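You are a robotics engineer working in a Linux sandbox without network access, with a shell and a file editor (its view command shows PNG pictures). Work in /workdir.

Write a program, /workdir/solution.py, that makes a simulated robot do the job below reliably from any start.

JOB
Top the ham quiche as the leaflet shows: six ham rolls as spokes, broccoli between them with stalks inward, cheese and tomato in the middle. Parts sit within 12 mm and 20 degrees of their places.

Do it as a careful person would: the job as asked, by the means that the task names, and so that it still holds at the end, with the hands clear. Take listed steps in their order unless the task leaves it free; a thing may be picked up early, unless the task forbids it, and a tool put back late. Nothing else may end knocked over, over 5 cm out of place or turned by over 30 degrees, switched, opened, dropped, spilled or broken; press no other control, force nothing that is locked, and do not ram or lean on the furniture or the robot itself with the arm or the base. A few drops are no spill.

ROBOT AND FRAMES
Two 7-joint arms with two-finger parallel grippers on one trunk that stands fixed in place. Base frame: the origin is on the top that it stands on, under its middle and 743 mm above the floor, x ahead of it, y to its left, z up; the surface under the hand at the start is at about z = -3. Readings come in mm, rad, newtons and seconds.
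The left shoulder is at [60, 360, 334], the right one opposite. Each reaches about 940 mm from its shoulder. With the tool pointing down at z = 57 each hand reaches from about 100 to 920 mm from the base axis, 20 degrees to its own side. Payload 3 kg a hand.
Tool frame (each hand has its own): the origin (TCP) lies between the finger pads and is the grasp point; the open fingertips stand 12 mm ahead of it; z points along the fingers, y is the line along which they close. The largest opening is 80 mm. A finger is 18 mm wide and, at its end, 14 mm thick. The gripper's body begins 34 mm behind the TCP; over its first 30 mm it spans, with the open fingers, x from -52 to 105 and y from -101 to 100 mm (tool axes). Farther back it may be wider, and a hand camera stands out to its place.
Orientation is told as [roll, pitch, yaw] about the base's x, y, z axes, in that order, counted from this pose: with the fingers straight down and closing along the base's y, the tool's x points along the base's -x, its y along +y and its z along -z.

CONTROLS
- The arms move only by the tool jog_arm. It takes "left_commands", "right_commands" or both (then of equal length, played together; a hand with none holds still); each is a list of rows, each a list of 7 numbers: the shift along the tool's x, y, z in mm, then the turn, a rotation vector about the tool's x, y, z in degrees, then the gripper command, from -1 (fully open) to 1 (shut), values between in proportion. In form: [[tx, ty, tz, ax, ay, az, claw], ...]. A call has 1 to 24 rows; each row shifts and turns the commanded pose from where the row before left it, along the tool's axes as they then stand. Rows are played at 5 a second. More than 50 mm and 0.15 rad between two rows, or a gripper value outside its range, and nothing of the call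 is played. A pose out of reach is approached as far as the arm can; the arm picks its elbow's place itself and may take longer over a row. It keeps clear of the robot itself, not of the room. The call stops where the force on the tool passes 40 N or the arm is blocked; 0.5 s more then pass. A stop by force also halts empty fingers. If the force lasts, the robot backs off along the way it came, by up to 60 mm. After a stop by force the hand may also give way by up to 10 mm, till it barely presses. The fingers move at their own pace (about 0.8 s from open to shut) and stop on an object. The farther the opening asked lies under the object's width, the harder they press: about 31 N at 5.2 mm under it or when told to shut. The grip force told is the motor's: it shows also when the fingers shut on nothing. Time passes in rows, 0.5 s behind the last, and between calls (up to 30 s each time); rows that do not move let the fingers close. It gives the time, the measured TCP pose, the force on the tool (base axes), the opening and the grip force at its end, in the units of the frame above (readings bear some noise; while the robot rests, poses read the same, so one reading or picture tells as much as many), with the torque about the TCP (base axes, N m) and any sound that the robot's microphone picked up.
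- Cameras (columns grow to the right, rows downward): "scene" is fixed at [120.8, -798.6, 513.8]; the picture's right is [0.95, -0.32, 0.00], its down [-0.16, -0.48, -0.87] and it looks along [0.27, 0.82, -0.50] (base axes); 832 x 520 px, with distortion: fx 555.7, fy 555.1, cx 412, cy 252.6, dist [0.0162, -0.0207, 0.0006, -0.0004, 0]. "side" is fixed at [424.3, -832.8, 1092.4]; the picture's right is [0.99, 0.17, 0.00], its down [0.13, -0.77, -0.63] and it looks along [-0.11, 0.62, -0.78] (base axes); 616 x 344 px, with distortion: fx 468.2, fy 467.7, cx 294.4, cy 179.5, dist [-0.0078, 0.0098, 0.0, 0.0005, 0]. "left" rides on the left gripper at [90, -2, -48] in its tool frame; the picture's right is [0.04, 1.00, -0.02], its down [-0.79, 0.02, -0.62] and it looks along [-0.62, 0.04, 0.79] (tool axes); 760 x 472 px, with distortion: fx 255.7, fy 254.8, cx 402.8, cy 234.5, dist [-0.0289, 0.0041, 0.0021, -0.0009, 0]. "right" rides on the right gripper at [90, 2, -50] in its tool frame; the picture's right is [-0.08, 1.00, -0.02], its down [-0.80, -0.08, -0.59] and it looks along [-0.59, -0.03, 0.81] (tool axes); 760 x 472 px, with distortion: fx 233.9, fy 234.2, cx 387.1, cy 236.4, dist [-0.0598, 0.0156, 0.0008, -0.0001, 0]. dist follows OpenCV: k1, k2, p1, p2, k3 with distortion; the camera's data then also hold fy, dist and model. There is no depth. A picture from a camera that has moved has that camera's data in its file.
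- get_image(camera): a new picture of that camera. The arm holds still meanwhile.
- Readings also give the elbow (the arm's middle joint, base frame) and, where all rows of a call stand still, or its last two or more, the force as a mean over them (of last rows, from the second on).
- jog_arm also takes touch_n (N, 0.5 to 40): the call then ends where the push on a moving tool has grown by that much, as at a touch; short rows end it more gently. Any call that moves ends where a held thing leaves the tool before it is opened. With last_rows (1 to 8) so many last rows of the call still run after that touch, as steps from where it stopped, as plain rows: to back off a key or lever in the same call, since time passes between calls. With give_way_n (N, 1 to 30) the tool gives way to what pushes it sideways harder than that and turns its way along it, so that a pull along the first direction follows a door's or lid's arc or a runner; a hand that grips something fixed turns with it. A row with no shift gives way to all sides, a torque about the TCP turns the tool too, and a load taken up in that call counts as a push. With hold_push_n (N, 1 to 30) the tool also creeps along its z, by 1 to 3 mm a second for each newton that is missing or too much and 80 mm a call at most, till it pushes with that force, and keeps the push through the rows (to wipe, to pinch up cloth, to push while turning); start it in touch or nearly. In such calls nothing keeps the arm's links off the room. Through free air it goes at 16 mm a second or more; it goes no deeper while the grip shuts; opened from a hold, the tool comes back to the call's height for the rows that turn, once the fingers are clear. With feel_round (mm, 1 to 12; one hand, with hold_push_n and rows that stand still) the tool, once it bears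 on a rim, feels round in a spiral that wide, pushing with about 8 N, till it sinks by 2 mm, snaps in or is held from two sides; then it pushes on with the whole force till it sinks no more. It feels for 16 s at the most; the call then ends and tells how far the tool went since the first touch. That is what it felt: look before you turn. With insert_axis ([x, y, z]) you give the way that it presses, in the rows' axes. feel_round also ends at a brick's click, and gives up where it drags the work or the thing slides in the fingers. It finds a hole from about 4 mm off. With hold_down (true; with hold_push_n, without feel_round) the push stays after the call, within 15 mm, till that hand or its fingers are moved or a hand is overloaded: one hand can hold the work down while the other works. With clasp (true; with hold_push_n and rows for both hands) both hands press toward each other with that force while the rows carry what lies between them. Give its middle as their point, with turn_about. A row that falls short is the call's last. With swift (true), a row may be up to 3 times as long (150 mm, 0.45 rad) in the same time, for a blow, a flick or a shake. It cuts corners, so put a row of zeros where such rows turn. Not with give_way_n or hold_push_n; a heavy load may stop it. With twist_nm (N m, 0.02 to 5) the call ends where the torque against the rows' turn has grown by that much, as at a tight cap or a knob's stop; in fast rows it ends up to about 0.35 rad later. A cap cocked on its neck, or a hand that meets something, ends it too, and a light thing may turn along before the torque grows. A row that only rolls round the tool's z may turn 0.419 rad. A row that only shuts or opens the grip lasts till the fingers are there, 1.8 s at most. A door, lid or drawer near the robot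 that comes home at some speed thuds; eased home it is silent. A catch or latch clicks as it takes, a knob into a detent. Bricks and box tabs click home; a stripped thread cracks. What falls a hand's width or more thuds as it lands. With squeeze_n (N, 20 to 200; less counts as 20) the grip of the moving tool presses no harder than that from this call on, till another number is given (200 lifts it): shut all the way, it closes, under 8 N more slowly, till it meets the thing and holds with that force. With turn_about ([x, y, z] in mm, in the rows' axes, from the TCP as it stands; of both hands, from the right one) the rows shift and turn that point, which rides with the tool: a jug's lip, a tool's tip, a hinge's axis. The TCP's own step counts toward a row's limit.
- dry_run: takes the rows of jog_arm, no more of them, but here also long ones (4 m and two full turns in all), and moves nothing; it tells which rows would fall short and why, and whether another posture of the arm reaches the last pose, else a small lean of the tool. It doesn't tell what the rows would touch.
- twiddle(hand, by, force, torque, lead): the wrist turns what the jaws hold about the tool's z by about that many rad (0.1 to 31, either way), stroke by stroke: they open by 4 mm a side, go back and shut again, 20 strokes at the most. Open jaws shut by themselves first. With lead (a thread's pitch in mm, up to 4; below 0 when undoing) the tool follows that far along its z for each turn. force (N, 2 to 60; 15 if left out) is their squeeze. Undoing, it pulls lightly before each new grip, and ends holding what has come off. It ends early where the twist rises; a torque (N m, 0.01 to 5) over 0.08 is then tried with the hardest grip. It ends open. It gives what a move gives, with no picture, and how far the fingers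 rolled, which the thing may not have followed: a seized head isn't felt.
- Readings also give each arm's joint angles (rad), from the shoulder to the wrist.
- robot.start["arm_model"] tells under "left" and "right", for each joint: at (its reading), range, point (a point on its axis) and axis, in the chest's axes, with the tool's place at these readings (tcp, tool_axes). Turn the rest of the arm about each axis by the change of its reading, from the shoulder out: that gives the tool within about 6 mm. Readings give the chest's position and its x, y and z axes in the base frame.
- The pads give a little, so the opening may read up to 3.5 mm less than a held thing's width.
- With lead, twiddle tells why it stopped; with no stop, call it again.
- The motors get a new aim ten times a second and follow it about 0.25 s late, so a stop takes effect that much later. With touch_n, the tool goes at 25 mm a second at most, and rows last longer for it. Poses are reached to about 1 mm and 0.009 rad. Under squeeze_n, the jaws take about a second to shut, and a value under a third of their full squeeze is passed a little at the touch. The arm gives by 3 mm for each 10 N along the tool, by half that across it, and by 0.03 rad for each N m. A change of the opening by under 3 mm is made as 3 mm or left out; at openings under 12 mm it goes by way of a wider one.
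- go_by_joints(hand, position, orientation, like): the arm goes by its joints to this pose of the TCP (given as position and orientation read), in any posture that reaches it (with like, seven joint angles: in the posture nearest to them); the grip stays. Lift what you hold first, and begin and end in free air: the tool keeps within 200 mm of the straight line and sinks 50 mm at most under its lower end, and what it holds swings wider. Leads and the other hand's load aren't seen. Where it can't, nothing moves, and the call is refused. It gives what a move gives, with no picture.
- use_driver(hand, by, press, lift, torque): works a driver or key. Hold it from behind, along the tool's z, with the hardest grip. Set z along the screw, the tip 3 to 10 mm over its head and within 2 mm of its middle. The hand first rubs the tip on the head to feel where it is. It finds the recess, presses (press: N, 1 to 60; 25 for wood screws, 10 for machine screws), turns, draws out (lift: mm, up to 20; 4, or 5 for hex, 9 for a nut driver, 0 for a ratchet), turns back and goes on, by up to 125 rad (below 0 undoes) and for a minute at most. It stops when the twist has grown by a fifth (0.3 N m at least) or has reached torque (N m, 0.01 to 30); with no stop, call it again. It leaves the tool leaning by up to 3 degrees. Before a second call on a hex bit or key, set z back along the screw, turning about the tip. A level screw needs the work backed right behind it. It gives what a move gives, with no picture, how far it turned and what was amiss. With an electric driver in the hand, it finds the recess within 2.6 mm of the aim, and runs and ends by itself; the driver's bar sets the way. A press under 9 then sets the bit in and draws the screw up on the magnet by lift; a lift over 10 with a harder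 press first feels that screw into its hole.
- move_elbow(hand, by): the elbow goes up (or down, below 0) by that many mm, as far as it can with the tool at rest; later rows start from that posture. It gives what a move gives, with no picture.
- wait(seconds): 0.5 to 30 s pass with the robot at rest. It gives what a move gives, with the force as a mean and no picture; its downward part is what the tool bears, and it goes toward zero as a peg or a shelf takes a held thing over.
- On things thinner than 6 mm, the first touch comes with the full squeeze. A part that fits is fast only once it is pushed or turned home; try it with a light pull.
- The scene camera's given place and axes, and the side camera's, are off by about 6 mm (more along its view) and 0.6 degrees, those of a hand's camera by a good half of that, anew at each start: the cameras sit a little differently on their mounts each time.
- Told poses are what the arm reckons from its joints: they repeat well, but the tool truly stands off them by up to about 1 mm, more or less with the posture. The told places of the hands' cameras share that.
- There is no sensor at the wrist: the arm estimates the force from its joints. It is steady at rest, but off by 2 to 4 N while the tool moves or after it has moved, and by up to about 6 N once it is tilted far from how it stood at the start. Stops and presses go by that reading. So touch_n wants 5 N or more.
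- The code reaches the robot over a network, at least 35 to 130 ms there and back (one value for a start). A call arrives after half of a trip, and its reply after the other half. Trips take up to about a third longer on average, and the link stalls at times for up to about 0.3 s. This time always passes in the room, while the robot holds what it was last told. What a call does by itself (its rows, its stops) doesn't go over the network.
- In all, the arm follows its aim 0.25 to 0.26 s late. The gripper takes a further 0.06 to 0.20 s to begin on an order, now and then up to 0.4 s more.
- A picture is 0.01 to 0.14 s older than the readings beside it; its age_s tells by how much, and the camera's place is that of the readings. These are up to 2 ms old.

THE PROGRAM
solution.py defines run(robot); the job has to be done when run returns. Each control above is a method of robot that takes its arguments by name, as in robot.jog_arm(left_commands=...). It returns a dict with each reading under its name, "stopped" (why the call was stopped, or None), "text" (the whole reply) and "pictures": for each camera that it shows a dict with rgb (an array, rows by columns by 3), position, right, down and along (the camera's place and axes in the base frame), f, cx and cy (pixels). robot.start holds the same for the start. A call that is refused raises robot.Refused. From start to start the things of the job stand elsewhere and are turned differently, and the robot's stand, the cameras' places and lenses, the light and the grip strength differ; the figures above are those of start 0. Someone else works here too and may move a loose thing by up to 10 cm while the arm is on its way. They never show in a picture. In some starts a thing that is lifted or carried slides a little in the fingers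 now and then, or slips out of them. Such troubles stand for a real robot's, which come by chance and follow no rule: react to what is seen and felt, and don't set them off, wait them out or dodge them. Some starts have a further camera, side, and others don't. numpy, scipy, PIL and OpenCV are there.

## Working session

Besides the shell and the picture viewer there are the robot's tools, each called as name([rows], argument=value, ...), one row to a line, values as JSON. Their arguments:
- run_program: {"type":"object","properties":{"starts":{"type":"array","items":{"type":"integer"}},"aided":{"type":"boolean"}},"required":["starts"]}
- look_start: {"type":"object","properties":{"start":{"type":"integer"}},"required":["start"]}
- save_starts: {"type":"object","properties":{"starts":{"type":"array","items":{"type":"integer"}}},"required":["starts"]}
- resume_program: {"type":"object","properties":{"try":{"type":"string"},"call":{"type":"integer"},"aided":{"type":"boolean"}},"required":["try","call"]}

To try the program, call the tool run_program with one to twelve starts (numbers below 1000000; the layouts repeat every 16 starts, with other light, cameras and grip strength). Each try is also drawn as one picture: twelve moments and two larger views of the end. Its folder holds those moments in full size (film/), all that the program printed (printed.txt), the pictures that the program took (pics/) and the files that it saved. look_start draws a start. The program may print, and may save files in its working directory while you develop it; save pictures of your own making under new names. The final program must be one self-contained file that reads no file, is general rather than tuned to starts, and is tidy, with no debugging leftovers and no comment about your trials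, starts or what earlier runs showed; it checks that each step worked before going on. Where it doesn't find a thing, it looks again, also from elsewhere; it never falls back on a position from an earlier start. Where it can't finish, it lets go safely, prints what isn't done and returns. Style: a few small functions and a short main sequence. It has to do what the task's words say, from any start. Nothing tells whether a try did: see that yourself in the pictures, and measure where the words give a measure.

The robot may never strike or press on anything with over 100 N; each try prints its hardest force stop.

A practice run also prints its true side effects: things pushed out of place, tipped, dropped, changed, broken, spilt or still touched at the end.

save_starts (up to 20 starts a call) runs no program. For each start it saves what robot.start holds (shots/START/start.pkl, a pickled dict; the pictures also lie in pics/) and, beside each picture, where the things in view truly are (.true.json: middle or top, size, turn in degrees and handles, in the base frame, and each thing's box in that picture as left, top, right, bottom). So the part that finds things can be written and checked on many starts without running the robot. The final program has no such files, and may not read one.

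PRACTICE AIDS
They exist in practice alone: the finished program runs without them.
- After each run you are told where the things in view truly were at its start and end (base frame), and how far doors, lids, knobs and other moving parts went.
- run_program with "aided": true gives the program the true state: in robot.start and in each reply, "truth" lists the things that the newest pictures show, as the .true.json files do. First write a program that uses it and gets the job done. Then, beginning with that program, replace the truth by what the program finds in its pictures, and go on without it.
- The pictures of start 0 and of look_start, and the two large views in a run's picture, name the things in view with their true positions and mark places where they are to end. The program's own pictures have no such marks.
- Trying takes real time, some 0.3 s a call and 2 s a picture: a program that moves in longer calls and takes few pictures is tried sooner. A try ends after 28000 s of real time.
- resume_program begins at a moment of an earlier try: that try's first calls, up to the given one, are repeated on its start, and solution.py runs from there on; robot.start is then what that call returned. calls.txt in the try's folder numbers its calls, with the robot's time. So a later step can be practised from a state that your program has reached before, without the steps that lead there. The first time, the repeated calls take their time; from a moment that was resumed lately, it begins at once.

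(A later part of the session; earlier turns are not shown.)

```bash
cd /workdir && wc -l core.py && sed -n 1,330p core.py
```

```text
1108 core.py
"""Tops the ham quiche in the leaflet's order: cheese, florets, ham rolls, tomato.

Lengths are mm and angles degrees, in the base frame. A hand's pose is
[x, y, z, yaw, pitch], where pitch leans the hand about its closing line.
"""
from collections import namedtuple
from contextlib import suppress
from dataclasses import dataclass, replace
from itertools import combinations, product

import cv2
import numpy as np
from numpy.linalg import norm
from scipy import ndimage
from scipy.linalg import circulant
from scipy.optimize import least_squares
from scipy.spatial import cKDTree
from scipy.spatial.transform import Rotation


class Trouble(Exception):
    """A step did not go as planned."""


class OutOfReach(Trouble):
    """An arm fell short of a pose."""


# ---------------------------------------------------------------- geometry

def wrap(angle, period=360):
    return (angle + period / 2) % period - period / 2


def turned(points, yaw):
    cos, sin = np.cos(np.radians(yaw)), np.sin(np.radians(yaw))
    return np.asarray(points, float) @ [[cos, sin, 0], [-sin, cos, 0], [0, 0, 1]]


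def apart(a, b):
    """Distance as seen from above."""
    return norm(np.asarray(a)[..., :2] - np.asarray(b)[..., :2], axis=-1)


def capped(vector, length):
    return vector / max(norm(vector) / length, 1)


def bearing(start, goal):
    return np.degrees(np.arctan2(goal[1] - start[1], goal[0] - start[0]))


def grid(middle, count, step):
    """A level square of points, count steps to each side of middle."""
    x, y = np.mgrid[-count:count + 1, -count:count + 1] * step
    return np.dstack([x, y, 0 * x]) + np.asarray(middle, float)


def axes(pose):
    return Rotation.from_euler("yz", [pose[4], pose[3]], degrees=True).as_matrix() * [-1, 1, -1]


def standing(*rings):
    """A body round the z axis, from (radius, z)."""
    a = np.linspace(0, 2 * np.pi, 64, endpoint=False)
    return np.array([np.c_[r * np.cos(a), r * np.sin(a), z + 0 * a] for r, z in rings])


def lying(*rings):
    """A body round the x axis, from (x, half width, half height)."""
    a = np.linspace(0, 2 * np.pi, 24, endpoint=False)
    return np.array([np.c_[x + 0 * a, w * np.cos(a), h * np.sin(a)] for x, w, h in rings])


# ---------------------------------------------------------------- the things

# A pinch `along` the part's axis from its middle, with the hand turned from that axis.
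Grip = namedtuple("Grip", "along turn width risk")


@dataclass(eq=False, repr=False)
class Kind:
    name: str
    shape: np.ndarray       # rings of points round its middle
    level: float            # height of its middle over what it lies on
    hue: tuple = (-200, 200)
    saturation: tuple = (-1, 2)
    brightness: tuple = (-1, 2)
    speckle: float = 9      # the most that its surface shows
    grain: float = 0        # how much edges that cross its length count against a match
    least: float = .53      # the score that a match needs
    period: int = 1         # the turn after which it looks the same
    grips: list = ()
    squeeze: float = 0      # the jaws are asked to close this far under its width; 0 if it bears their shutting
    count: int = 1
    radius: float = 0       # of its places on the quiche
    azimuth: float = 0      # of the first of them


@dataclass(eq=False)
class Thing:
    kind: Kind
    at: np.ndarray
    yaw: float = 0
    score: float = 0

    def spot(self, along):
        return self.at + turned([along, 0, 0], self.yaw)

    def surface(self):
        rings = self.kind.shape
        return self.at + turned(np.linspace(rings[:-1], rings[1:], 30 // len(rings)), self.yaw).reshape(-1, 3)

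    def near(self, other, distance, angle):
        return apart(self.at, other.at) < distance and abs(wrap(self.yaw - other.yaw, self.kind.period)) < angle


def of(kind, things):
    return [thing for thing in things if thing.kind is kind]


def round_grips(width):
    return [Grip(0, turn, width, 0) for turn in range(0, 180, 15)]


STALK = Grip(-12, 0, 9.2, 50)
CHEESE = Kind("cheese round", standing((21, -5.5), (21, 5.5)), 6.5,
              saturation=(-1, .3), brightness=(.35, 2), least=.57, grips=round_grips(42.2), squeeze=3.2)
TOMATO = Kind("tomato half", standing((15, -8.5), (14.5, -3), (11, 3.5), (4, 8.5)), 8.5,
              hue=(-11, 21), saturation=(.62, 2), grips=round_grips(29), squeeze=5)
FLORET = Kind("broccoli floret", lying((-19.5, 4.5, 4.5), (-7, 4.5, 4.5), (0, 8, 6), (4, 12.5, 8), (9, 13.7, 8.5),
                                       (15, 11, 7), (19.5, 4, 3)) - [0, 0, 1.5], 8.5,
              hue=(48, 126), saturation=(.3, 2), brightness=(-1, .97), period=360, count=6, radius=59.5,
              grips=[Grip(5.5, 0, 26.7, 0), Grip(5.5, 10, 26.7, 2), Grip(5.5, -10, 26.7, 2), Grip(0, 90, 38.5, 3),
                     Grip(8, 30, 25.5, 10), Grip(8, -30, 25.5, 10), STALK])
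UPENDED = replace(FLORET, shape=FLORET.shape @ Rotation.from_euler("y", -52, degrees=True).as_matrix(), level=18)
HAM = Kind("ham roll", lying((-26, 8.7, 8), (26, 8.7, 8)), 8,
           hue=(-50, 24), saturation=(.03, .65), speckle=.075, grain=.7, least=.58,
           period=180, count=6, radius=54, azimuth=30,
           grips=[Grip(0, 0, 18.5, 0), Grip(10, 0, 18.5, 2), Grip(-10, 0, 18.5, 2), Grip(0, 90, 51, 14)], squeeze=3.2)
QUICHE = Kind("quiche", standing((84.5, 0), (84.5, 0)), 22.5, hue=(-55, 15), saturation=(.15, 2))
TIN_RIM = Kind("rim of the tin", standing((116, 0), (116, 0)), 41.5, least=.5)
PLATE = Kind("plate", standing((135.5, 0), (135.5, 0)), 24, hue=(162, 212), saturation=(.35, 2), least=.38)
BOARD = Kind("board", np.array([[(130, 95, z), (-130, 95, z), (-130, -95, z), (130, -95, z)] for z in (-5, 5)]), 5,
             hue=(93, 177), saturation=(.1, 2), least=.42, period=180)
ORDER = CHEESE, FLORET, HAM, TOMATO

# Light and dark every 2 degrees round a circle on the diced filling, from the top in the leaflet's view from above.
DICE = [1 if bit == "1" else -1 for bit in f"{0xc7063f8d71e0f1f8671e1de3f8e3e733f3c66738e3839:0180b}"]
DICE_RADIUS = 42
FILLING = 26.5                                                      # its height over the table
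PROFILES = {QUICHE: ([86, 88, 95, 98, 118], [FILLING, 28.5, 43.5, 47, 47]),  # radii, heights
            PLATE: ([95, 101, 112, 136], [4, 10, 25, 25])}
OUTSET = {FLORET: 3.5, HAM: 2}  # they go this much farther out, to leave room for the fingers and the cheese
LEEWAY = 43                     # a dish may be left this far from where it stood
DISH = {CHEESE: BOARD, FLORET: PLATE, HAM: BOARD, TOMATO: BOARD}


# ---------------------------------------------------------------- seeing

CLEAR_ROWS = 300    # the fingers show in the rows below


def slopes(image):
    return cv2.Sobel(image, cv2.CV_32F, 1, 0, scale=1 / 8) + 1j * cv2.Sobel(image, cv2.CV_32F, 0, 1, scale=1 / 8)


def features(rgb, kind):
    """For each pixel its edge (direction as a doubled angle, and strength) and how well its colour suits kind."""
    rgb = cv2.GaussianBlur(rgb.astype(np.float32), (0, 0), .8)
    slope = slopes(np.log(rgb + 15))
    edge, strength = (slope ** 2).sum(2), (abs(slope) ** 2).sum(2)
    speckle = np.sqrt(abs(ndimage.gaussian_filter(strength, 1.2) - abs(ndimage.gaussian_filter(edge, 1.2))))
    edge /= strength + .004
    hue, saturation, brightness = cv2.split(cv2.cvtColor(rgb / 255, cv2.COLOR_RGB2HSV))
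    margins = [(np.ptp(kind.hue) / 2 - abs(wrap(hue - np.mean(kind.hue)))) / 100, kind.speckle - speckle,
               saturation - kind.saturation[0], kind.saturation[1] - saturation,
               brightness - kind.brightness[0], kind.brightness[1] - brightness]
    colour = np.clip(.5 + 10 * np.min(margins, 0), 0, 1)
    return np.dstack([edge.real, edge.imag, abs(edge), colour]).astype(np.float32)


def template(kind, yaw, slant, count, step):
    """Weights for features() that score 1 on a perfect outline of kind, seen at a slant."""
    rings = turned(kind.shape, yaw)
    rings = (rings[..., :2] - rings[..., 2:] * slant)[..., ::-1] / step + count
    rings = np.int32(np.round((3 * rings + 1) * 16))
    inside = np.zeros((6 * count + 3,) * 2, np.float32)
    for pair in zip(rings, rings[1:]):
        cv2.fillConvexPoly(inside, cv2.convexHull(np.vstack(pair)), 1, shift=4)
    inside = cv2.resize(inside, (2 * count + 1,) * 2, interpolation=cv2.INTER_AREA)
    outside = cv2.dilate(inside, np.ones((7, 7))) - inside
    edge = slopes(cv2.GaussianBlur(inside, (0, 0), .6)) ** 2
    core = cv2.erode(inside, np.ones((3, 3)))
    grain = kind.grain * core / core.sum()
    edge = edge / abs(edge).sum() + grain * np.exp(-2j * np.radians(yaw))
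    colour = inside / inside.sum() - .6 * outside / outside.sum()
    return np.dstack([edge.real, edge.imag, -grain, colour]).astype(np.float32) / 2


class View:
    """A picture of a hand camera, whose told place and axes are put right by `mount`."""

    def __init__(self, picture, mount):
        self.rgb, self.dist = picture["rgb"], np.array(picture["dist"], float)
        self.lens = np.array([[picture["f"], 0, picture["cx"]], [0, picture["fy"], picture["cy"]], [0, 0, 1]])
        told = np.array([picture["right"], picture["down"], picture["along"]]).T
        self.eye = picture["position"] + told @ mount[:3]
        self.axes = told @ Rotation.from_rotvec(mount[3:], degrees=True).as_matrix()

    def pixels(self, points):
        ray = (points - self.eye) @ self.axes
        flat = ray[..., :2] / np.maximum(ray[..., 2:], 1)
        r2 = np.minimum((flat ** 2).sum(-1, keepdims=True), 5)
        (k1, k2), skew = self.dist[:2], self.dist[[3, 2]]
        flat = flat * (1 + k1 * r2 + k2 * r2 ** 2 + 2 * flat @ skew[:, None]) + r2 * skew
        return np.float32(flat * self.lens.diagonal()[:2] + self.lens[:2, 2])

    def slant(self, point):
        return (self.eye - point)[:2] / (self.eye - point)[2]

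    def sees(self, point):
        column, row = self.pixels(point)
        return 25 < column < self.rgb.shape[1] - 25 and 15 < row < CLEAR_ROWS and norm(self.slant(point)) < 1.2

    def colours(self, points):
        return cv2.remap(self.rgb, self.pixels(points), None, cv2.INTER_LINEAR)

    def matches(self, kind, middle, reach, step, least=-1):
        """What looks like kind within reach of middle and level with it, the best first."""
        size = int((norm(kind.shape, axis=2).max() + 6) / step) + 4
        points = grid(middle, reach // step + size, step)
        seen, points = features(self.colours(points), kind), points[size:-size, size:-size]
        yaws = np.arange(0, kind.period, 4 if kind is BOARD else 6 * step)
        scores = np.array([cv2.matchTemplate(seen, template(kind, yaw, self.slant(middle), size, step), cv2.TM_CCORR)
                           for yaw in yaws])
        best, found = scores.max(0), []
        for i, j in np.argwhere((best == ndimage.maximum_filter(best, 30 // step)) & (best > least)):
            rows, columns = slice(max(i - 3, 0), i + 4), slice(max(j - 3, 0), j + 4)
            yaw = yaws[scores[:, i, j].argmax()]
            turns = wrap(yaws - yaw, kind.period)
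            weights = np.exp((scores[:, rows, columns] - best[i, j]) / .03) * (abs(turns) < 20)[:, None, None]
            weights = weights / weights.sum(dtype=float)
            found.append(Thing(kind, np.tensordot(weights.sum(0), points[rows, columns]),
                               yaw + weights.sum((1, 2)) @ turns, best[i, j]))
        return sorted(found, key=lambda thing: -thing.score)

    def refit(self, thing):
        return self.matches(thing.kind, thing.at, 18, 1)[0]


def distinct(things):
    """Of things that share a spot, the best."""
    kept = []
    for thing in sorted(things, key=lambda thing: -thing.score):
        if all(apart(thing.at, other.at) > 16 for other in kept):
            kept.append(thing)
    return kept


def triangulate(views, guess, least):
    """The guess, fitted in the views most nearly above it. It scores 0 unless two of them agree."""
    views = sorted((view for view in views if view.sees(guess.at)), key=lambda view: norm(view.slant(guess.at)))
    fits = sorted(((view, view.refit(guess)) for view in views[:4]), key=lambda pair: -pair[1].score)
    fits = [(view, fit) for view, fit in fits[:3] if fit.score > least]
    if len(fits) < 2:
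        return replace(guess, score=0)
    lines = np.vstack([np.c_[np.eye(2), -view.slant(fit.at)] for view, fit in fits] + [[0, 0, .05]])
    shifts = np.concatenate([(fit.at - guess.at)[:2] for _, fit in fits] + [[0]])
    shift = np.linalg.lstsq(lines, shifts, rcond=None)[0]
    agreed = abs(lines @ shift - shifts).max() < 4 and -15 < shift[2] < 25
    best, second = fits[0][1], fits[1][1]
    return replace(best, at=guess.at + shift, score=agreed * (best.score + second.score) / 2)


def shared_spots(pictures):
    """Rows of: the numbers of two pictures and, in each camera's axes, the ray to a spot that both show."""
    sift, found, rows = cv2.SIFT_create(2000, contrastThreshold=.015), [], []
    for view in (View(picture, np.zeros(6)) for picture in pictures):
        spots, looks = sift.detectAndCompute(view.rgb[:CLEAR_ROWS], None)
        flat = cv2.undistortPoints(cv2.KeyPoint_convert(spots) - .25, view.lens, view.dist)[:, 0]
        found.append((np.c_[flat, np.ones(len(flat))], looks))
    for (i, (rays_i, looks_i)), (j, (rays_j, looks_j)) in combinations(enumerate(found), 2):
        rows += [(i, j, *rays_i[a.queryIdx], *rays_j[a.trainIdx])
                 for a, b in cv2.BFMatcher().knnMatch(looks_i, looks_j, k=2) if a.distance < .7 * b.distance]
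    return np.array(rows)


def calibrate(pictures):
    """The camera mount that makes the rays to shared spots meet, and the points where they do."""
    def meet(mount):
        views = [View(picture, mount) for picture in pictures]
        eyes, turns = np.array([view.eye for view in views]), np.array([view.axes for view in views])
        i, j = spots[:, :2].astype(int).T
        a, b = np.einsum("nij,nj->ni", turns[i], spots[:, 2:5]), np.einsum("nij,nj->ni", turns[j], spots[:, 5:])
        across, way = np.cross(a, b), eyes[j] - eyes[i]
        points = eyes[i] + a * ((np.cross(way, b) * across).sum(1) / (across ** 2).sum(1))[:, None]
        depth = norm(points - eyes[i], axis=1) + norm(points - eyes[j], axis=1)
        return (way * across).sum(1) / norm(across, axis=1) * 500 / depth, points

    spots = shared_spots(pictures)
    miss, points = meet(np.zeros(6))
    spots = spots[(abs(miss) < 15) & (points[:, 2] > -60) & (points[:, 2] < 280)]
    mount = least_squares(lambda mount: np.r_[meet(mount)[0], mount / [3, 3, 3, .3, .3, .3]],
                          np.zeros(6), loss="soft_l1", f_scale=.3).x
    miss, points = meet(mount)
    return mount, points[abs(miss) < 1]


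# ---------------------------------------------------------------- the arms

FEET = {"left": (60, 360), "right": (60, -360)}
MOST_ROWS = 24
# The hand as boxes in tool axes, each reaching back from its z.
FINGER = (9.5, 14.5, 12.5), (11, 21, -8), (11, 28, -17)                # half width, thickness, z
BODY = ((-17, 17, 101, -34), (-33, 33, 104, -50), (-52, 0, 18, -45),   # x from, x to, half of y, z
        (0, 108, 22, -34), (-60, 60, 60, -110))


def room(pose, opening, points):
    """How far the nearest of the points is from the hand."""
    x, y, z = ((points - pose[:3]) @ axes(pose)).T
    out = abs(y) - opening / 2
    boxes = [(abs(x) - half, -out, out - thick, z - end) for half, thick, end in FINGER]
    boxes += [(low - x, x - high, abs(y) - half, z - end) for low, high, half, end in BODY]
    return np.max(boxes, axis=1).min(initial=30)


class Arm:
    def __init__(self, robot, name):
```

```bash
cd /workdir && sed -n 330,720p core.py
```

```text
    def __init__(self, robot, name):
        self.robot, self.name, self.reply = robot, name, robot.start
        self.foot, self.side = FEET[name], np.sign(FEET[name][1])
        self.ready = np.array([350, 330 * self.side, 390, 0, 5.])
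        self.parked = np.array([230, 650 * self.side, 400, 60 * self.side, 0.])
        self.home = np.array([330, -10 * self.side, 175, 0, 0.])    # here the upper arm stands upright
        self.opening, self.mount = 80, np.zeros(6)
        self.tried = []     # the holds tried since one last worked
        self.adopt_reading()

    def read(self, what):
        return np.array(self.reply[f"{self.name}_{what}"])

    def adopt_reading(self):
        roll, pitch, yaw = self.read("orientation")
        self.pose = self.unwound([*self.read("position"), np.degrees(yaw), np.degrees(pitch)])
        self.axes = Rotation.from_euler("xyz", [roll, pitch, yaw]).as_matrix() * [-1, 1, -1]

    def twist(self, pose):
        """How far the wrist is turned from the middle of its range."""
        return wrap(pose[3] - bearing(self.foot, pose) + 45 * self.side)

    def unwound(self, pose):
        return np.array([*pose[:3], bearing(self.foot, pose) - 45 * self.side + self.twist(pose), pose[4]])

    def may_reach(self, pose):
        x, y, z = (pose[:3] - [*self.foot, 334]) @ axes(pose)
        shoulder_to_wrist = np.hypot(np.hypot(x, y) - 88, z - 207)
        return 214 < shoulder_to_wrist < 712 and abs(self.twist(pose)) + abs(pose[4]) < 150

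    def rows(self, poses, most_shift=np.inf, most_turn=np.inf):
        """The rows through the poses, and the tool's axes after them. What a row may not do is left to the next."""
        rows, place, frame = [], self.pose[:3], self.axes
        for pose in poses:
            shift = capped((pose[:3] - place) @ frame, most_shift)
            turn = capped(Rotation.from_matrix(frame.T @ axes(pose)).as_rotvec(degrees=True), most_turn)
            rows.append(np.r_[shift, turn, 1 - self.opening / 40].tolist())
            place, frame = place + frame @ shift, frame @ Rotation.from_rotvec(turn, degrees=True).as_matrix()
        return {f"{self.name}_commands": rows}, frame

    def steps(self, way, step=45):
        """The way in poses a row apart, with two more at its end for the arm to settle."""
        poses = [self.pose]
        for goal in map(self.unwound, way):
            change = goal - poses[-1]
            count = int(np.ceil(max(norm(change[:3]) / step, norm(change[3:]) / 7.5)))
            poses += list(np.linspace(poses[-1], goal, count + 1)[1:])
        return poses[1:] + poses[-1:] * 2

    def reaches(self, way):
        rows, _ = self.rows([stretch[-1] for stretch in np.array_split(way, min(len(way), MOST_ROWS))])
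        return "every row is in reach" in self.robot.dry_run(**rows)["text"]

    def jog(self, poses, **options):
        rows, frame = self.rows(poses, 49, 8.4)
        self.reply = self.robot.jog_arm(**rows, **options)
        self.adopt_reading()
        if self.reply["stopped"]:
            raise Trouble(self.reply["stopped"].split(";")[0])
        if norm((self.pose - poses[-1])[:3]) > 12 or Rotation.from_matrix(self.axes.T @ frame).magnitude() > .1:
            raise OutOfReach(f"the {self.name} arm fell short")
        if "out of reach" not in self.reply["text"]:
            self.pose, self.axes = poses[-1], frame     # the next rows start from here, though the arm may lag

    def move(self, *way, step=45, **options):
        poses = self.steps(way, step)
        for first in range(0, len(poses), MOST_ROWS):
            self.jog(poses[first:first + MOST_ROWS], **options)

    def straighten(self, pose):
        """Goes to pose by the joints, into the posture that has the elbow on top."""
        heading = np.radians(bearing(self.foot, pose)) * self.side
        self.reply = self.robot.go_by_joints(hand=self.name, position=pose[:3].tolist(),
                                             orientation=np.radians([0, pose[4], pose[3]]).tolist(),
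                                             like=[-heading, 0, 0, 2.5, 0, 1, -heading])
        self.adopt_reading()

    def lower(self, pose, slack):
        """Goes down to pose, or to a light touch at most slack above it."""
        back = self.pose[:3] - pose[:3]
        self.move(pose + np.r_[28 * back / norm(back), 0, 0])
        lag = np.r_[self.pose[:3] - self.read("position"), 0, 0]
        try:
            self.move(pose + lag, step=2, touch_n=7)
        except Trouble:
            if self.pose[2] > pose[2] + slack:
                raise

    def set_jaws(self, opening, **options):
        self.opening = float(np.clip(opening, 0, 80))
        self.jog([self.pose], **options)

    def holds(self):
        return self.read("grip_width") > 3 and self.read("grip_force") > 1.5

    def pinch(self, width, squeeze):
        """A soft part is held by the opening alone, as it would not bear even the lowest squeeze_n."""
        self.set_jaws(width - squeeze if squeeze else 0, squeeze_n=200 if squeeze else 20)

    def picture(self):
        return self.robot.get_image(camera=self.name)["pictures"][self.name]

    def look(self):
        return View(self.picture(), self.mount)

    def views(self, pictures):
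        return [View(picture, self.mount) for picture in pictures]

    def tour(self, poses):
        """Pictures from those of the poses that are in reach."""
        pictures = []
        for pose in map(self.unwound, poses):
            if self.reaches(np.linspace(self.pose, pose, 8)):
                self.move(pose)
                pictures.append(self.picture())
        return pictures


# ---------------------------------------------------------------- what lies where

class Scene:
    def __init__(self):
        self.table = 0.
        self.dishes = {}                # the quiche, the plate and the board
        self.laid = []                  # parts on the quiche
        self.sighted = []               # what looks like a part elsewhere
        self.glimpsed = []              # what may be a floret half under the plate
        self.tall = np.zeros((0, 3))    # points on the leaflet and other tall things
        self.phase = 0.                 # how the pattern is turned
        self.missed = None              # the kind for which weaker matches count, as no better one is at hand

    @property
    def middle(self):
        return self.dishes[QUICHE].at

    @property
    def loose(self):
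        """The likeliest of the sighted parts, as many as the quiche lacks."""
        sighted = sorted(self.sighted, key=lambda part: (self.may_be_print(part), -part.score))
        return [part for kind in ORDER for part in of(kind, sighted)[:kind.count - len(of(kind, self.laid))]]

    def ground(self, points, dishes=None):
        """Height of the table, the dishes and the robot's feet at these points."""
        heights = [140. * (apart(points, foot) < 72) for foot in FEET.values()]
        for dish in dishes or self.dishes.values():
            if dish.kind is BOARD:
                heights.append(10. * (abs(turned(points - dish.at, -dish.yaw))[..., :2] < [130, 95]).all(-1))
            else:
                heights.append(np.interp(apart(points, dish.at), *PROFILES[dish.kind], right=0))
        return self.table + np.max(heights, 0)

    def obstacles(self, middle, part=None):
        """Points of everything round middle but the part."""
        points = np.vstack([grid(middle, 25, 2).reshape(-1, 3), grid(middle, 25, 8).reshape(-1, 3)])
        points[:, 2] = self.ground(points)
        walls = [points - [0, 0, depth] for depth in (0, 10, 20, 35, 60, 90, 120)]
        parts = [other.surface() + [0, 0, 2.5] for other in self.loose + self.laid if other is not part]
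        points = np.vstack(walls + parts)
        return points[points[:, 2] > self.table]

    def sites(self, targets, part):
        """Each of the part's targets with the obstacles round it."""
        return [(target, self.obstacles(target.at, part)) for target in targets]

    def covered(self, part):
        """Whether it lies under the rim of a dish."""
        return self.ground(part.surface()).max() > part.at[2] + 14

    def take_heights(self, clouds):
        """Finds the table's height and the tall things from the points that each camera saw."""
        self.table = np.mean([np.median(cloud[apart(cloud, self.middle) < 70, 2]) for cloud in clouds]) + 1 - FILLING
        points = np.vstack(clouds)
        tall = points[(points[:, 2] > 60) & (points[:, 0] > 150) & (self.ground(points) == self.table)]
        self.tall = tall[cKDTree(tall).query_ball_point(tall, 30, return_length=True) > 10]

    def take_stock(self, views, side):
        self.find_dishes(views, side)
        self.find_loose(views, side)

    def find_dishes(self, views, side):
        for kind in QUICHE, PLATE, BOARD:
            found = [(dish, view) for view in views
                     for dish in view.matches(kind, [300, view.eye[1], self.table + kind.level], 240, 4, kind.least)
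                     if view.sees(dish.at)]
            if found:
                dish, view = max(found, key=lambda pair: pair[0].score - .2 * norm(pair[1].slant(pair[0].at)))
                dish, known = view.matches(kind, dish.at, 12, 2)[0], self.dishes.get(kind)
                if not known or dish.score > known.score - (.15 if dish.at[1] * side > 0 else -.15):
                    self.dishes[kind] = dish

    def find_loose(self, views, side):
        """Finds the parts that lie on one side of the table."""
        found = []
        for kind in ORDER:
            least = kind.least * (.85 if kind is self.missed else 1)
            guesses = distinct(guess for view in views
                               for guess in view.matches(kind, [*view.eye[:2], self.table + 13], 300, 2, .4)
                               if apart(guess.at, self.middle) > 105 and guess.at[1] * side > -30)
            fits = [triangulate(views, guess, .85 * least) for guess in guesses[:kind.count + 10]]
            found += [part for part in fits if part.score > least and (apart(self.tall, part.at) > 40).all()]
            if kind is FLORET:
                self.glimpsed = guesses + [guess for guess in self.glimpsed if guess.at[1] * side < 0]
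        for part in found:
            part.at[2] = self.footing(part) + part.kind.level
        self.sighted = distinct(found + [part for part in self.sighted if part.at[1] * side < 0])

    def footing(self, part):
        """The height of what the part lies on: another part, or the ground nearest to where it seems to be."""
        floor, under, seen = self.ground(part.surface()), self.ground(part.at), part.at[2] - part.kind.level
        if seen > floor.max() + 10:
            return seen - 3
        return np.clip(seen, under if seen > under - 5 else floor.min(), floor.max())

    def may_be_print(self, part):
        """The plate's printed fruit can pass for anything but a floret."""
        return part.kind is not FLORET and PLATE in self.dishes and apart(part.at, self.dishes[PLATE].at) < 135

    def find_outline(self, view, outline, reach):
        return view.matches(outline, [*self.middle[:2], self.table + outline.level], reach, 2)[0]

    def check_quiche(self, view):
        if all(apart(self.find_outline(view, outline, 60).at, self.middle) > 10 for outline in (TIN_RIM, QUICHE)):
            raise Trouble("the quiche is not where it was")

    def follow_quiche(self, view):
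        """The tin's rim places the quiche more surely than a survey, which gets its say only if the rim is lost."""
        quiche, rim = self.dishes[QUICHE], self.find_outline(view, TIN_RIM, 110)
        moved, quiche.score = apart(rim.at, quiche.at) > 10, 0
        if rim.score > TIN_RIM.least or not moved:
            quiche.at[:2], quiche.score = rim.at[:2], 1
        if moved:
            raise Trouble("the quiche is not where it was")

    def find_laid(self, view):
        self.follow_quiche(view)
        self.laid = []
        for kind in ORDER:
            guesses = view.matches(kind, [*self.middle[:2], self.places(kind)[0].at[2]], 128, 1, .3)
            fits = [view.refit(guess) for guess in guesses if apart(guess.at, self.middle) < 126]
            on_filling = .33 if kind is HAM else .45    # ham has the filling's colour
            self.laid += distinct(part for part in fits if part.score > kind.least
                                  or (part.score > on_filling and apart(part.at, self.middle) < 78))[:kind.count]
        if any(part.kind.radius for part in self.laid):
            self.follow_turn()
        else:
            self.find_turn(view)

    def upended(self, view):
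        """The laid florets that seem to stand on their crowns."""
        return [fit for part in of(FLORET, self.laid)
                if (fit := view.refit(Thing(UPENDED, part.at + [0, 0, UPENDED.level - FLORET.level]))).score
                > part.score + .04]

    def find_turn(self, view):
        """Turns the pattern so that it lies on the filling as it does in the leaflet."""
        yaws, across = range(0, 360, 2), np.outer(DICE_RADIUS + np.arange(-1.5, 2), [1, 0, 0])
        circle = np.array([turned(across, yaw) for yaw in yaws]) + [*self.middle[:2], self.table + FILLING]
        light = np.log(view.colours(circle).mean((1, 2)) + 15)
        fits = np.sign(light - ndimage.uniform_filter(light, 9, mode="wrap")) @ circulant(DICE) / len(DICE)
        if fits.max() > .36:
            self.phase = wrap(yaws[fits.argmax()], 60)

    def follow_turn(self):
        """Turns the pattern along if the laid parts show that the quiche was turned."""
        turns = [wrap(bearing(self.middle, part.at) - part.kind.azimuth - self.phase, 60)
                 for part in self.laid if part.kind.radius]
        common = np.exp(6j * np.radians(turns)).sum()
        if abs(common) > max(1.8, .7 * len(turns)) and abs(np.angle(common, deg=True)) > 6 * 6:
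            self.phase += np.angle(common, deg=True) / 6

    def places(self, kind, farther=0):
        height = self.table + FILLING + kind.level + (2 * CHEESE.level if kind is TOMATO else 0)
        yaws = self.phase + kind.azimuth + 60 * np.arange(kind.count)
        return [Thing(kind, turned([kind.radius + farther, 0, 0], yaw) + [*self.middle[:2], height], yaw)
                for yaw in yaws]

    def sits(self, part, place):
        """Until the ham comes there is room to correct a part, so the limits are tighter."""
        limits = (11, 18) if of(HAM, self.laid) else (8.5 if part.kind.radius else 5.5, 11)
        return part.kind is place.kind and part.near(place, *limits) and part.at[2] < place.at[2] + 8

    def open_places(self, kind):
        """Where parts of kind are still to be put. A place that a raised part hides may be filled, so it waits."""
        aims = [aim for aim, place in zip(self.places(kind, OUTSET.get(kind, 0)), self.places(kind))
                if not any(self.sits(part, place) for part in self.laid)]
        return [aim for aim in aims
                if not any(apart(part.at, aim.at) < 35 and part.at[2] > aim.at[2] + 4 for part in self.laid)] or aims

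    def astray(self):
        return [part for part in self.laid if not any(self.sits(part, place) for place in self.places(part.kind))]

    def take_levels(self, views):
        """A part that went astray may lie on the crust or on another part, or only seem to be on the quiche."""
        for part in self.astray():
            lowest = self.table + FILLING + part.kind.level
            guess = replace(part, at=part.at + (lowest + 10 - part.at[2]) * np.r_[views[0].slant(part.at), 1])
            fit = triangulate(views, guess, .35)
            if fit.score and abs(fit.at[2] - part.at[2]) > 7:
                part.at = np.r_[fit.at[:2], max(fit.at[2] - 2, lowest)]
            elif not fit.score and apart(part.at, self.middle) > 90:
                self.laid.remove(part)

    def spare(self, kind):
        """The parts of kind that lie badly on the quiche, or else those off it, the hardest to reach first."""
        return (of(kind, self.astray())
                or sorted(of(kind, self.loose), key=lambda part: apart(part.at, list(FEET.values())).min()))

    def resting_spots(self, part):
        """Free, flat spots for the part on its dish."""
        others, spots = [other.at for other in self.loose if other is not part], []
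        for dish in of(DISH[part.kind], self.dishes.values()):
            for point in grid(dish.at, 3, 30).reshape(-1, 3):
                floor = self.ground(grid(point, 1, 28))
                if floor.min() == floor.max() > self.table and all(apart(point, at) > 50 for at in others):
                    at = np.array([*point[:2], floor.max() + part.kind.level])
                    spots += [Thing(part.kind, at, yaw) for yaw in range(0, part.kind.period, 30)]
        return [spot for spot in spots if not spot.near(part, 40, 45)]

    def wanted_near(self, dish, kind, stand):
        """Spots beside the dish, or under the rim as it first stood, where a part of kind lies or may be hidden."""
        parts = of(kind, self.loose)
        if any(self.table < self.ground(part.at, [dish]) < part.at[2] for part in parts):
            return []   # what lies on the dish comes first
        spots = [part.at for part in parts if apart(part.at, dish.at) < 230]
        if kind is FLORET and len(parts + of(kind, self.laid)) < kind.count:
            spots += [guess.at for guess in self.glimpsed if 112 < apart(guess.at, dish.at) < 175][:2]
            spots += [stand + turned([125, 0, 0], yaw) for yaw in range(0, 360, 45)]
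        return spots

    def slide_goals(self, dish, kind, stands):
        """Where the dish may go to leave such spots barer than it has so far, the best first."""
        others = [other for other in self.dishes.values() if other is not dish]
        beside = [part.surface() for part in self.loose if DISH[part.kind] is not dish.kind]
        in_the_way = np.vstack([self.tall, *beside])
        spots, found = self.wanted_near(dish, kind, stands[0]), []
        distances, turn = ((LEEWAY, 60, 70, 80), 10) if dish.kind is PLATE else ((LEEWAY,), 90)
        for distance, yaw in product(distances, range(0, 360, turn)):
            goal = stands[0] + turned([distance, 0, 0], dish.yaw + yaw)
            gains = [max(apart(spot, goal) - apart(spot, stands).max(), 0) for spot in spots]
            if (max(gains, default=0) > 10 and np.sum(apart(in_the_way, goal) < 165) < 3
                    and self.ground(replace(dish, at=goal).surface(), others).max() == self.table):
                found.append((distance, -sum(gains) - apart(goal, self.middle) / 10, goal))
        return [goal for *_, goal in sorted(found, key=lambda entry: entry[:2])]

    def above(self, pose):
        """The pose at carrying height: straight up or, where the arms' feet leave no room, back along the fingers."""
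        up = -axes(pose)[:, 2] if pose[0] < FEET["left"][0] else np.array([0, 0, 1])
        return pose + np.r_[up / up[2] * max(self.table + 90 - pose[2], 0), 0, 0]

    def route(self, arm, start, goal):
        """A way to above goal: the hand turns upright in a lane between the robot and the leaflet."""
        start, goal = arm.unwound(self.above(start)), arm.unwound(self.above(goal))
        lane = np.linspace(start, goal, 6) * [1, 1, 1, 1, 0]
        round_foot = arm.foot[0] + np.sqrt(np.maximum(305 ** 2 - (lane[:, 1] - arm.foot[1]) ** 2, 0))
        lane[:, 0] = np.maximum(round_foot, np.clip(self.middle[0], 275, 350))
        return [start, *lane, goal]

    def approach(self, arm, start, goal):
        """The route, and on down to goal."""
        *way, above = self.route(arm, start, goal)
        return [*way, *np.linspace(above, arm.unwound(goal), 5)]

    def allows(self, arm, pose):
        """Whether the pose may be in reach and keeps off the leaflet and what stands behind it."""
        wrist = pose[:3] - 300 * axes(pose)[:, 2]
        return (arm.may_reach(pose) and arm.may_reach(self.above(pose))
                and wrist[0] < max(self.middle[0] + 200, pose[0] + 1)
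                and room(pose, 80, self.tall[apart(self.tall, pose) < 300]) > 15)


# ---------------------------------------------------------------- choosing a hold

Hold = namedtuple("Hold", "grip flip pitch lift ahead")     # the fingertips' lift, and their shift across the pinch
Move = namedtuple("Move", "part hold pick_room place place_room")
PITCHES = 0, 10, 20, -15, 30, 40, 48, 50, 53


def hand_pose(hold, part):
    """Where the hand is when it has this hold on the part."""
    yaw, lean = part.yaw + hold.grip.turn + hold.flip, np.radians(hold.pitch)
    height = hold.lift - part.kind.level + 12.6 * np.cos(lean) + 9 * abs(np.sin(lean))
    return np.array([*(part.spot(hold.grip.along) + turned([hold.ahead, 0, height], yaw)), yaw, hold.pitch])


def bite(hold, part):
    """How far inside the edge of the pads the pinched spot lies."""
    pose = hand_pose(hold, part)
    x, _, z = (part.spot(hold.grip.along) - pose[:3]) @ axes(pose)
    return min(9 - abs(x), 12.5 - z)
```

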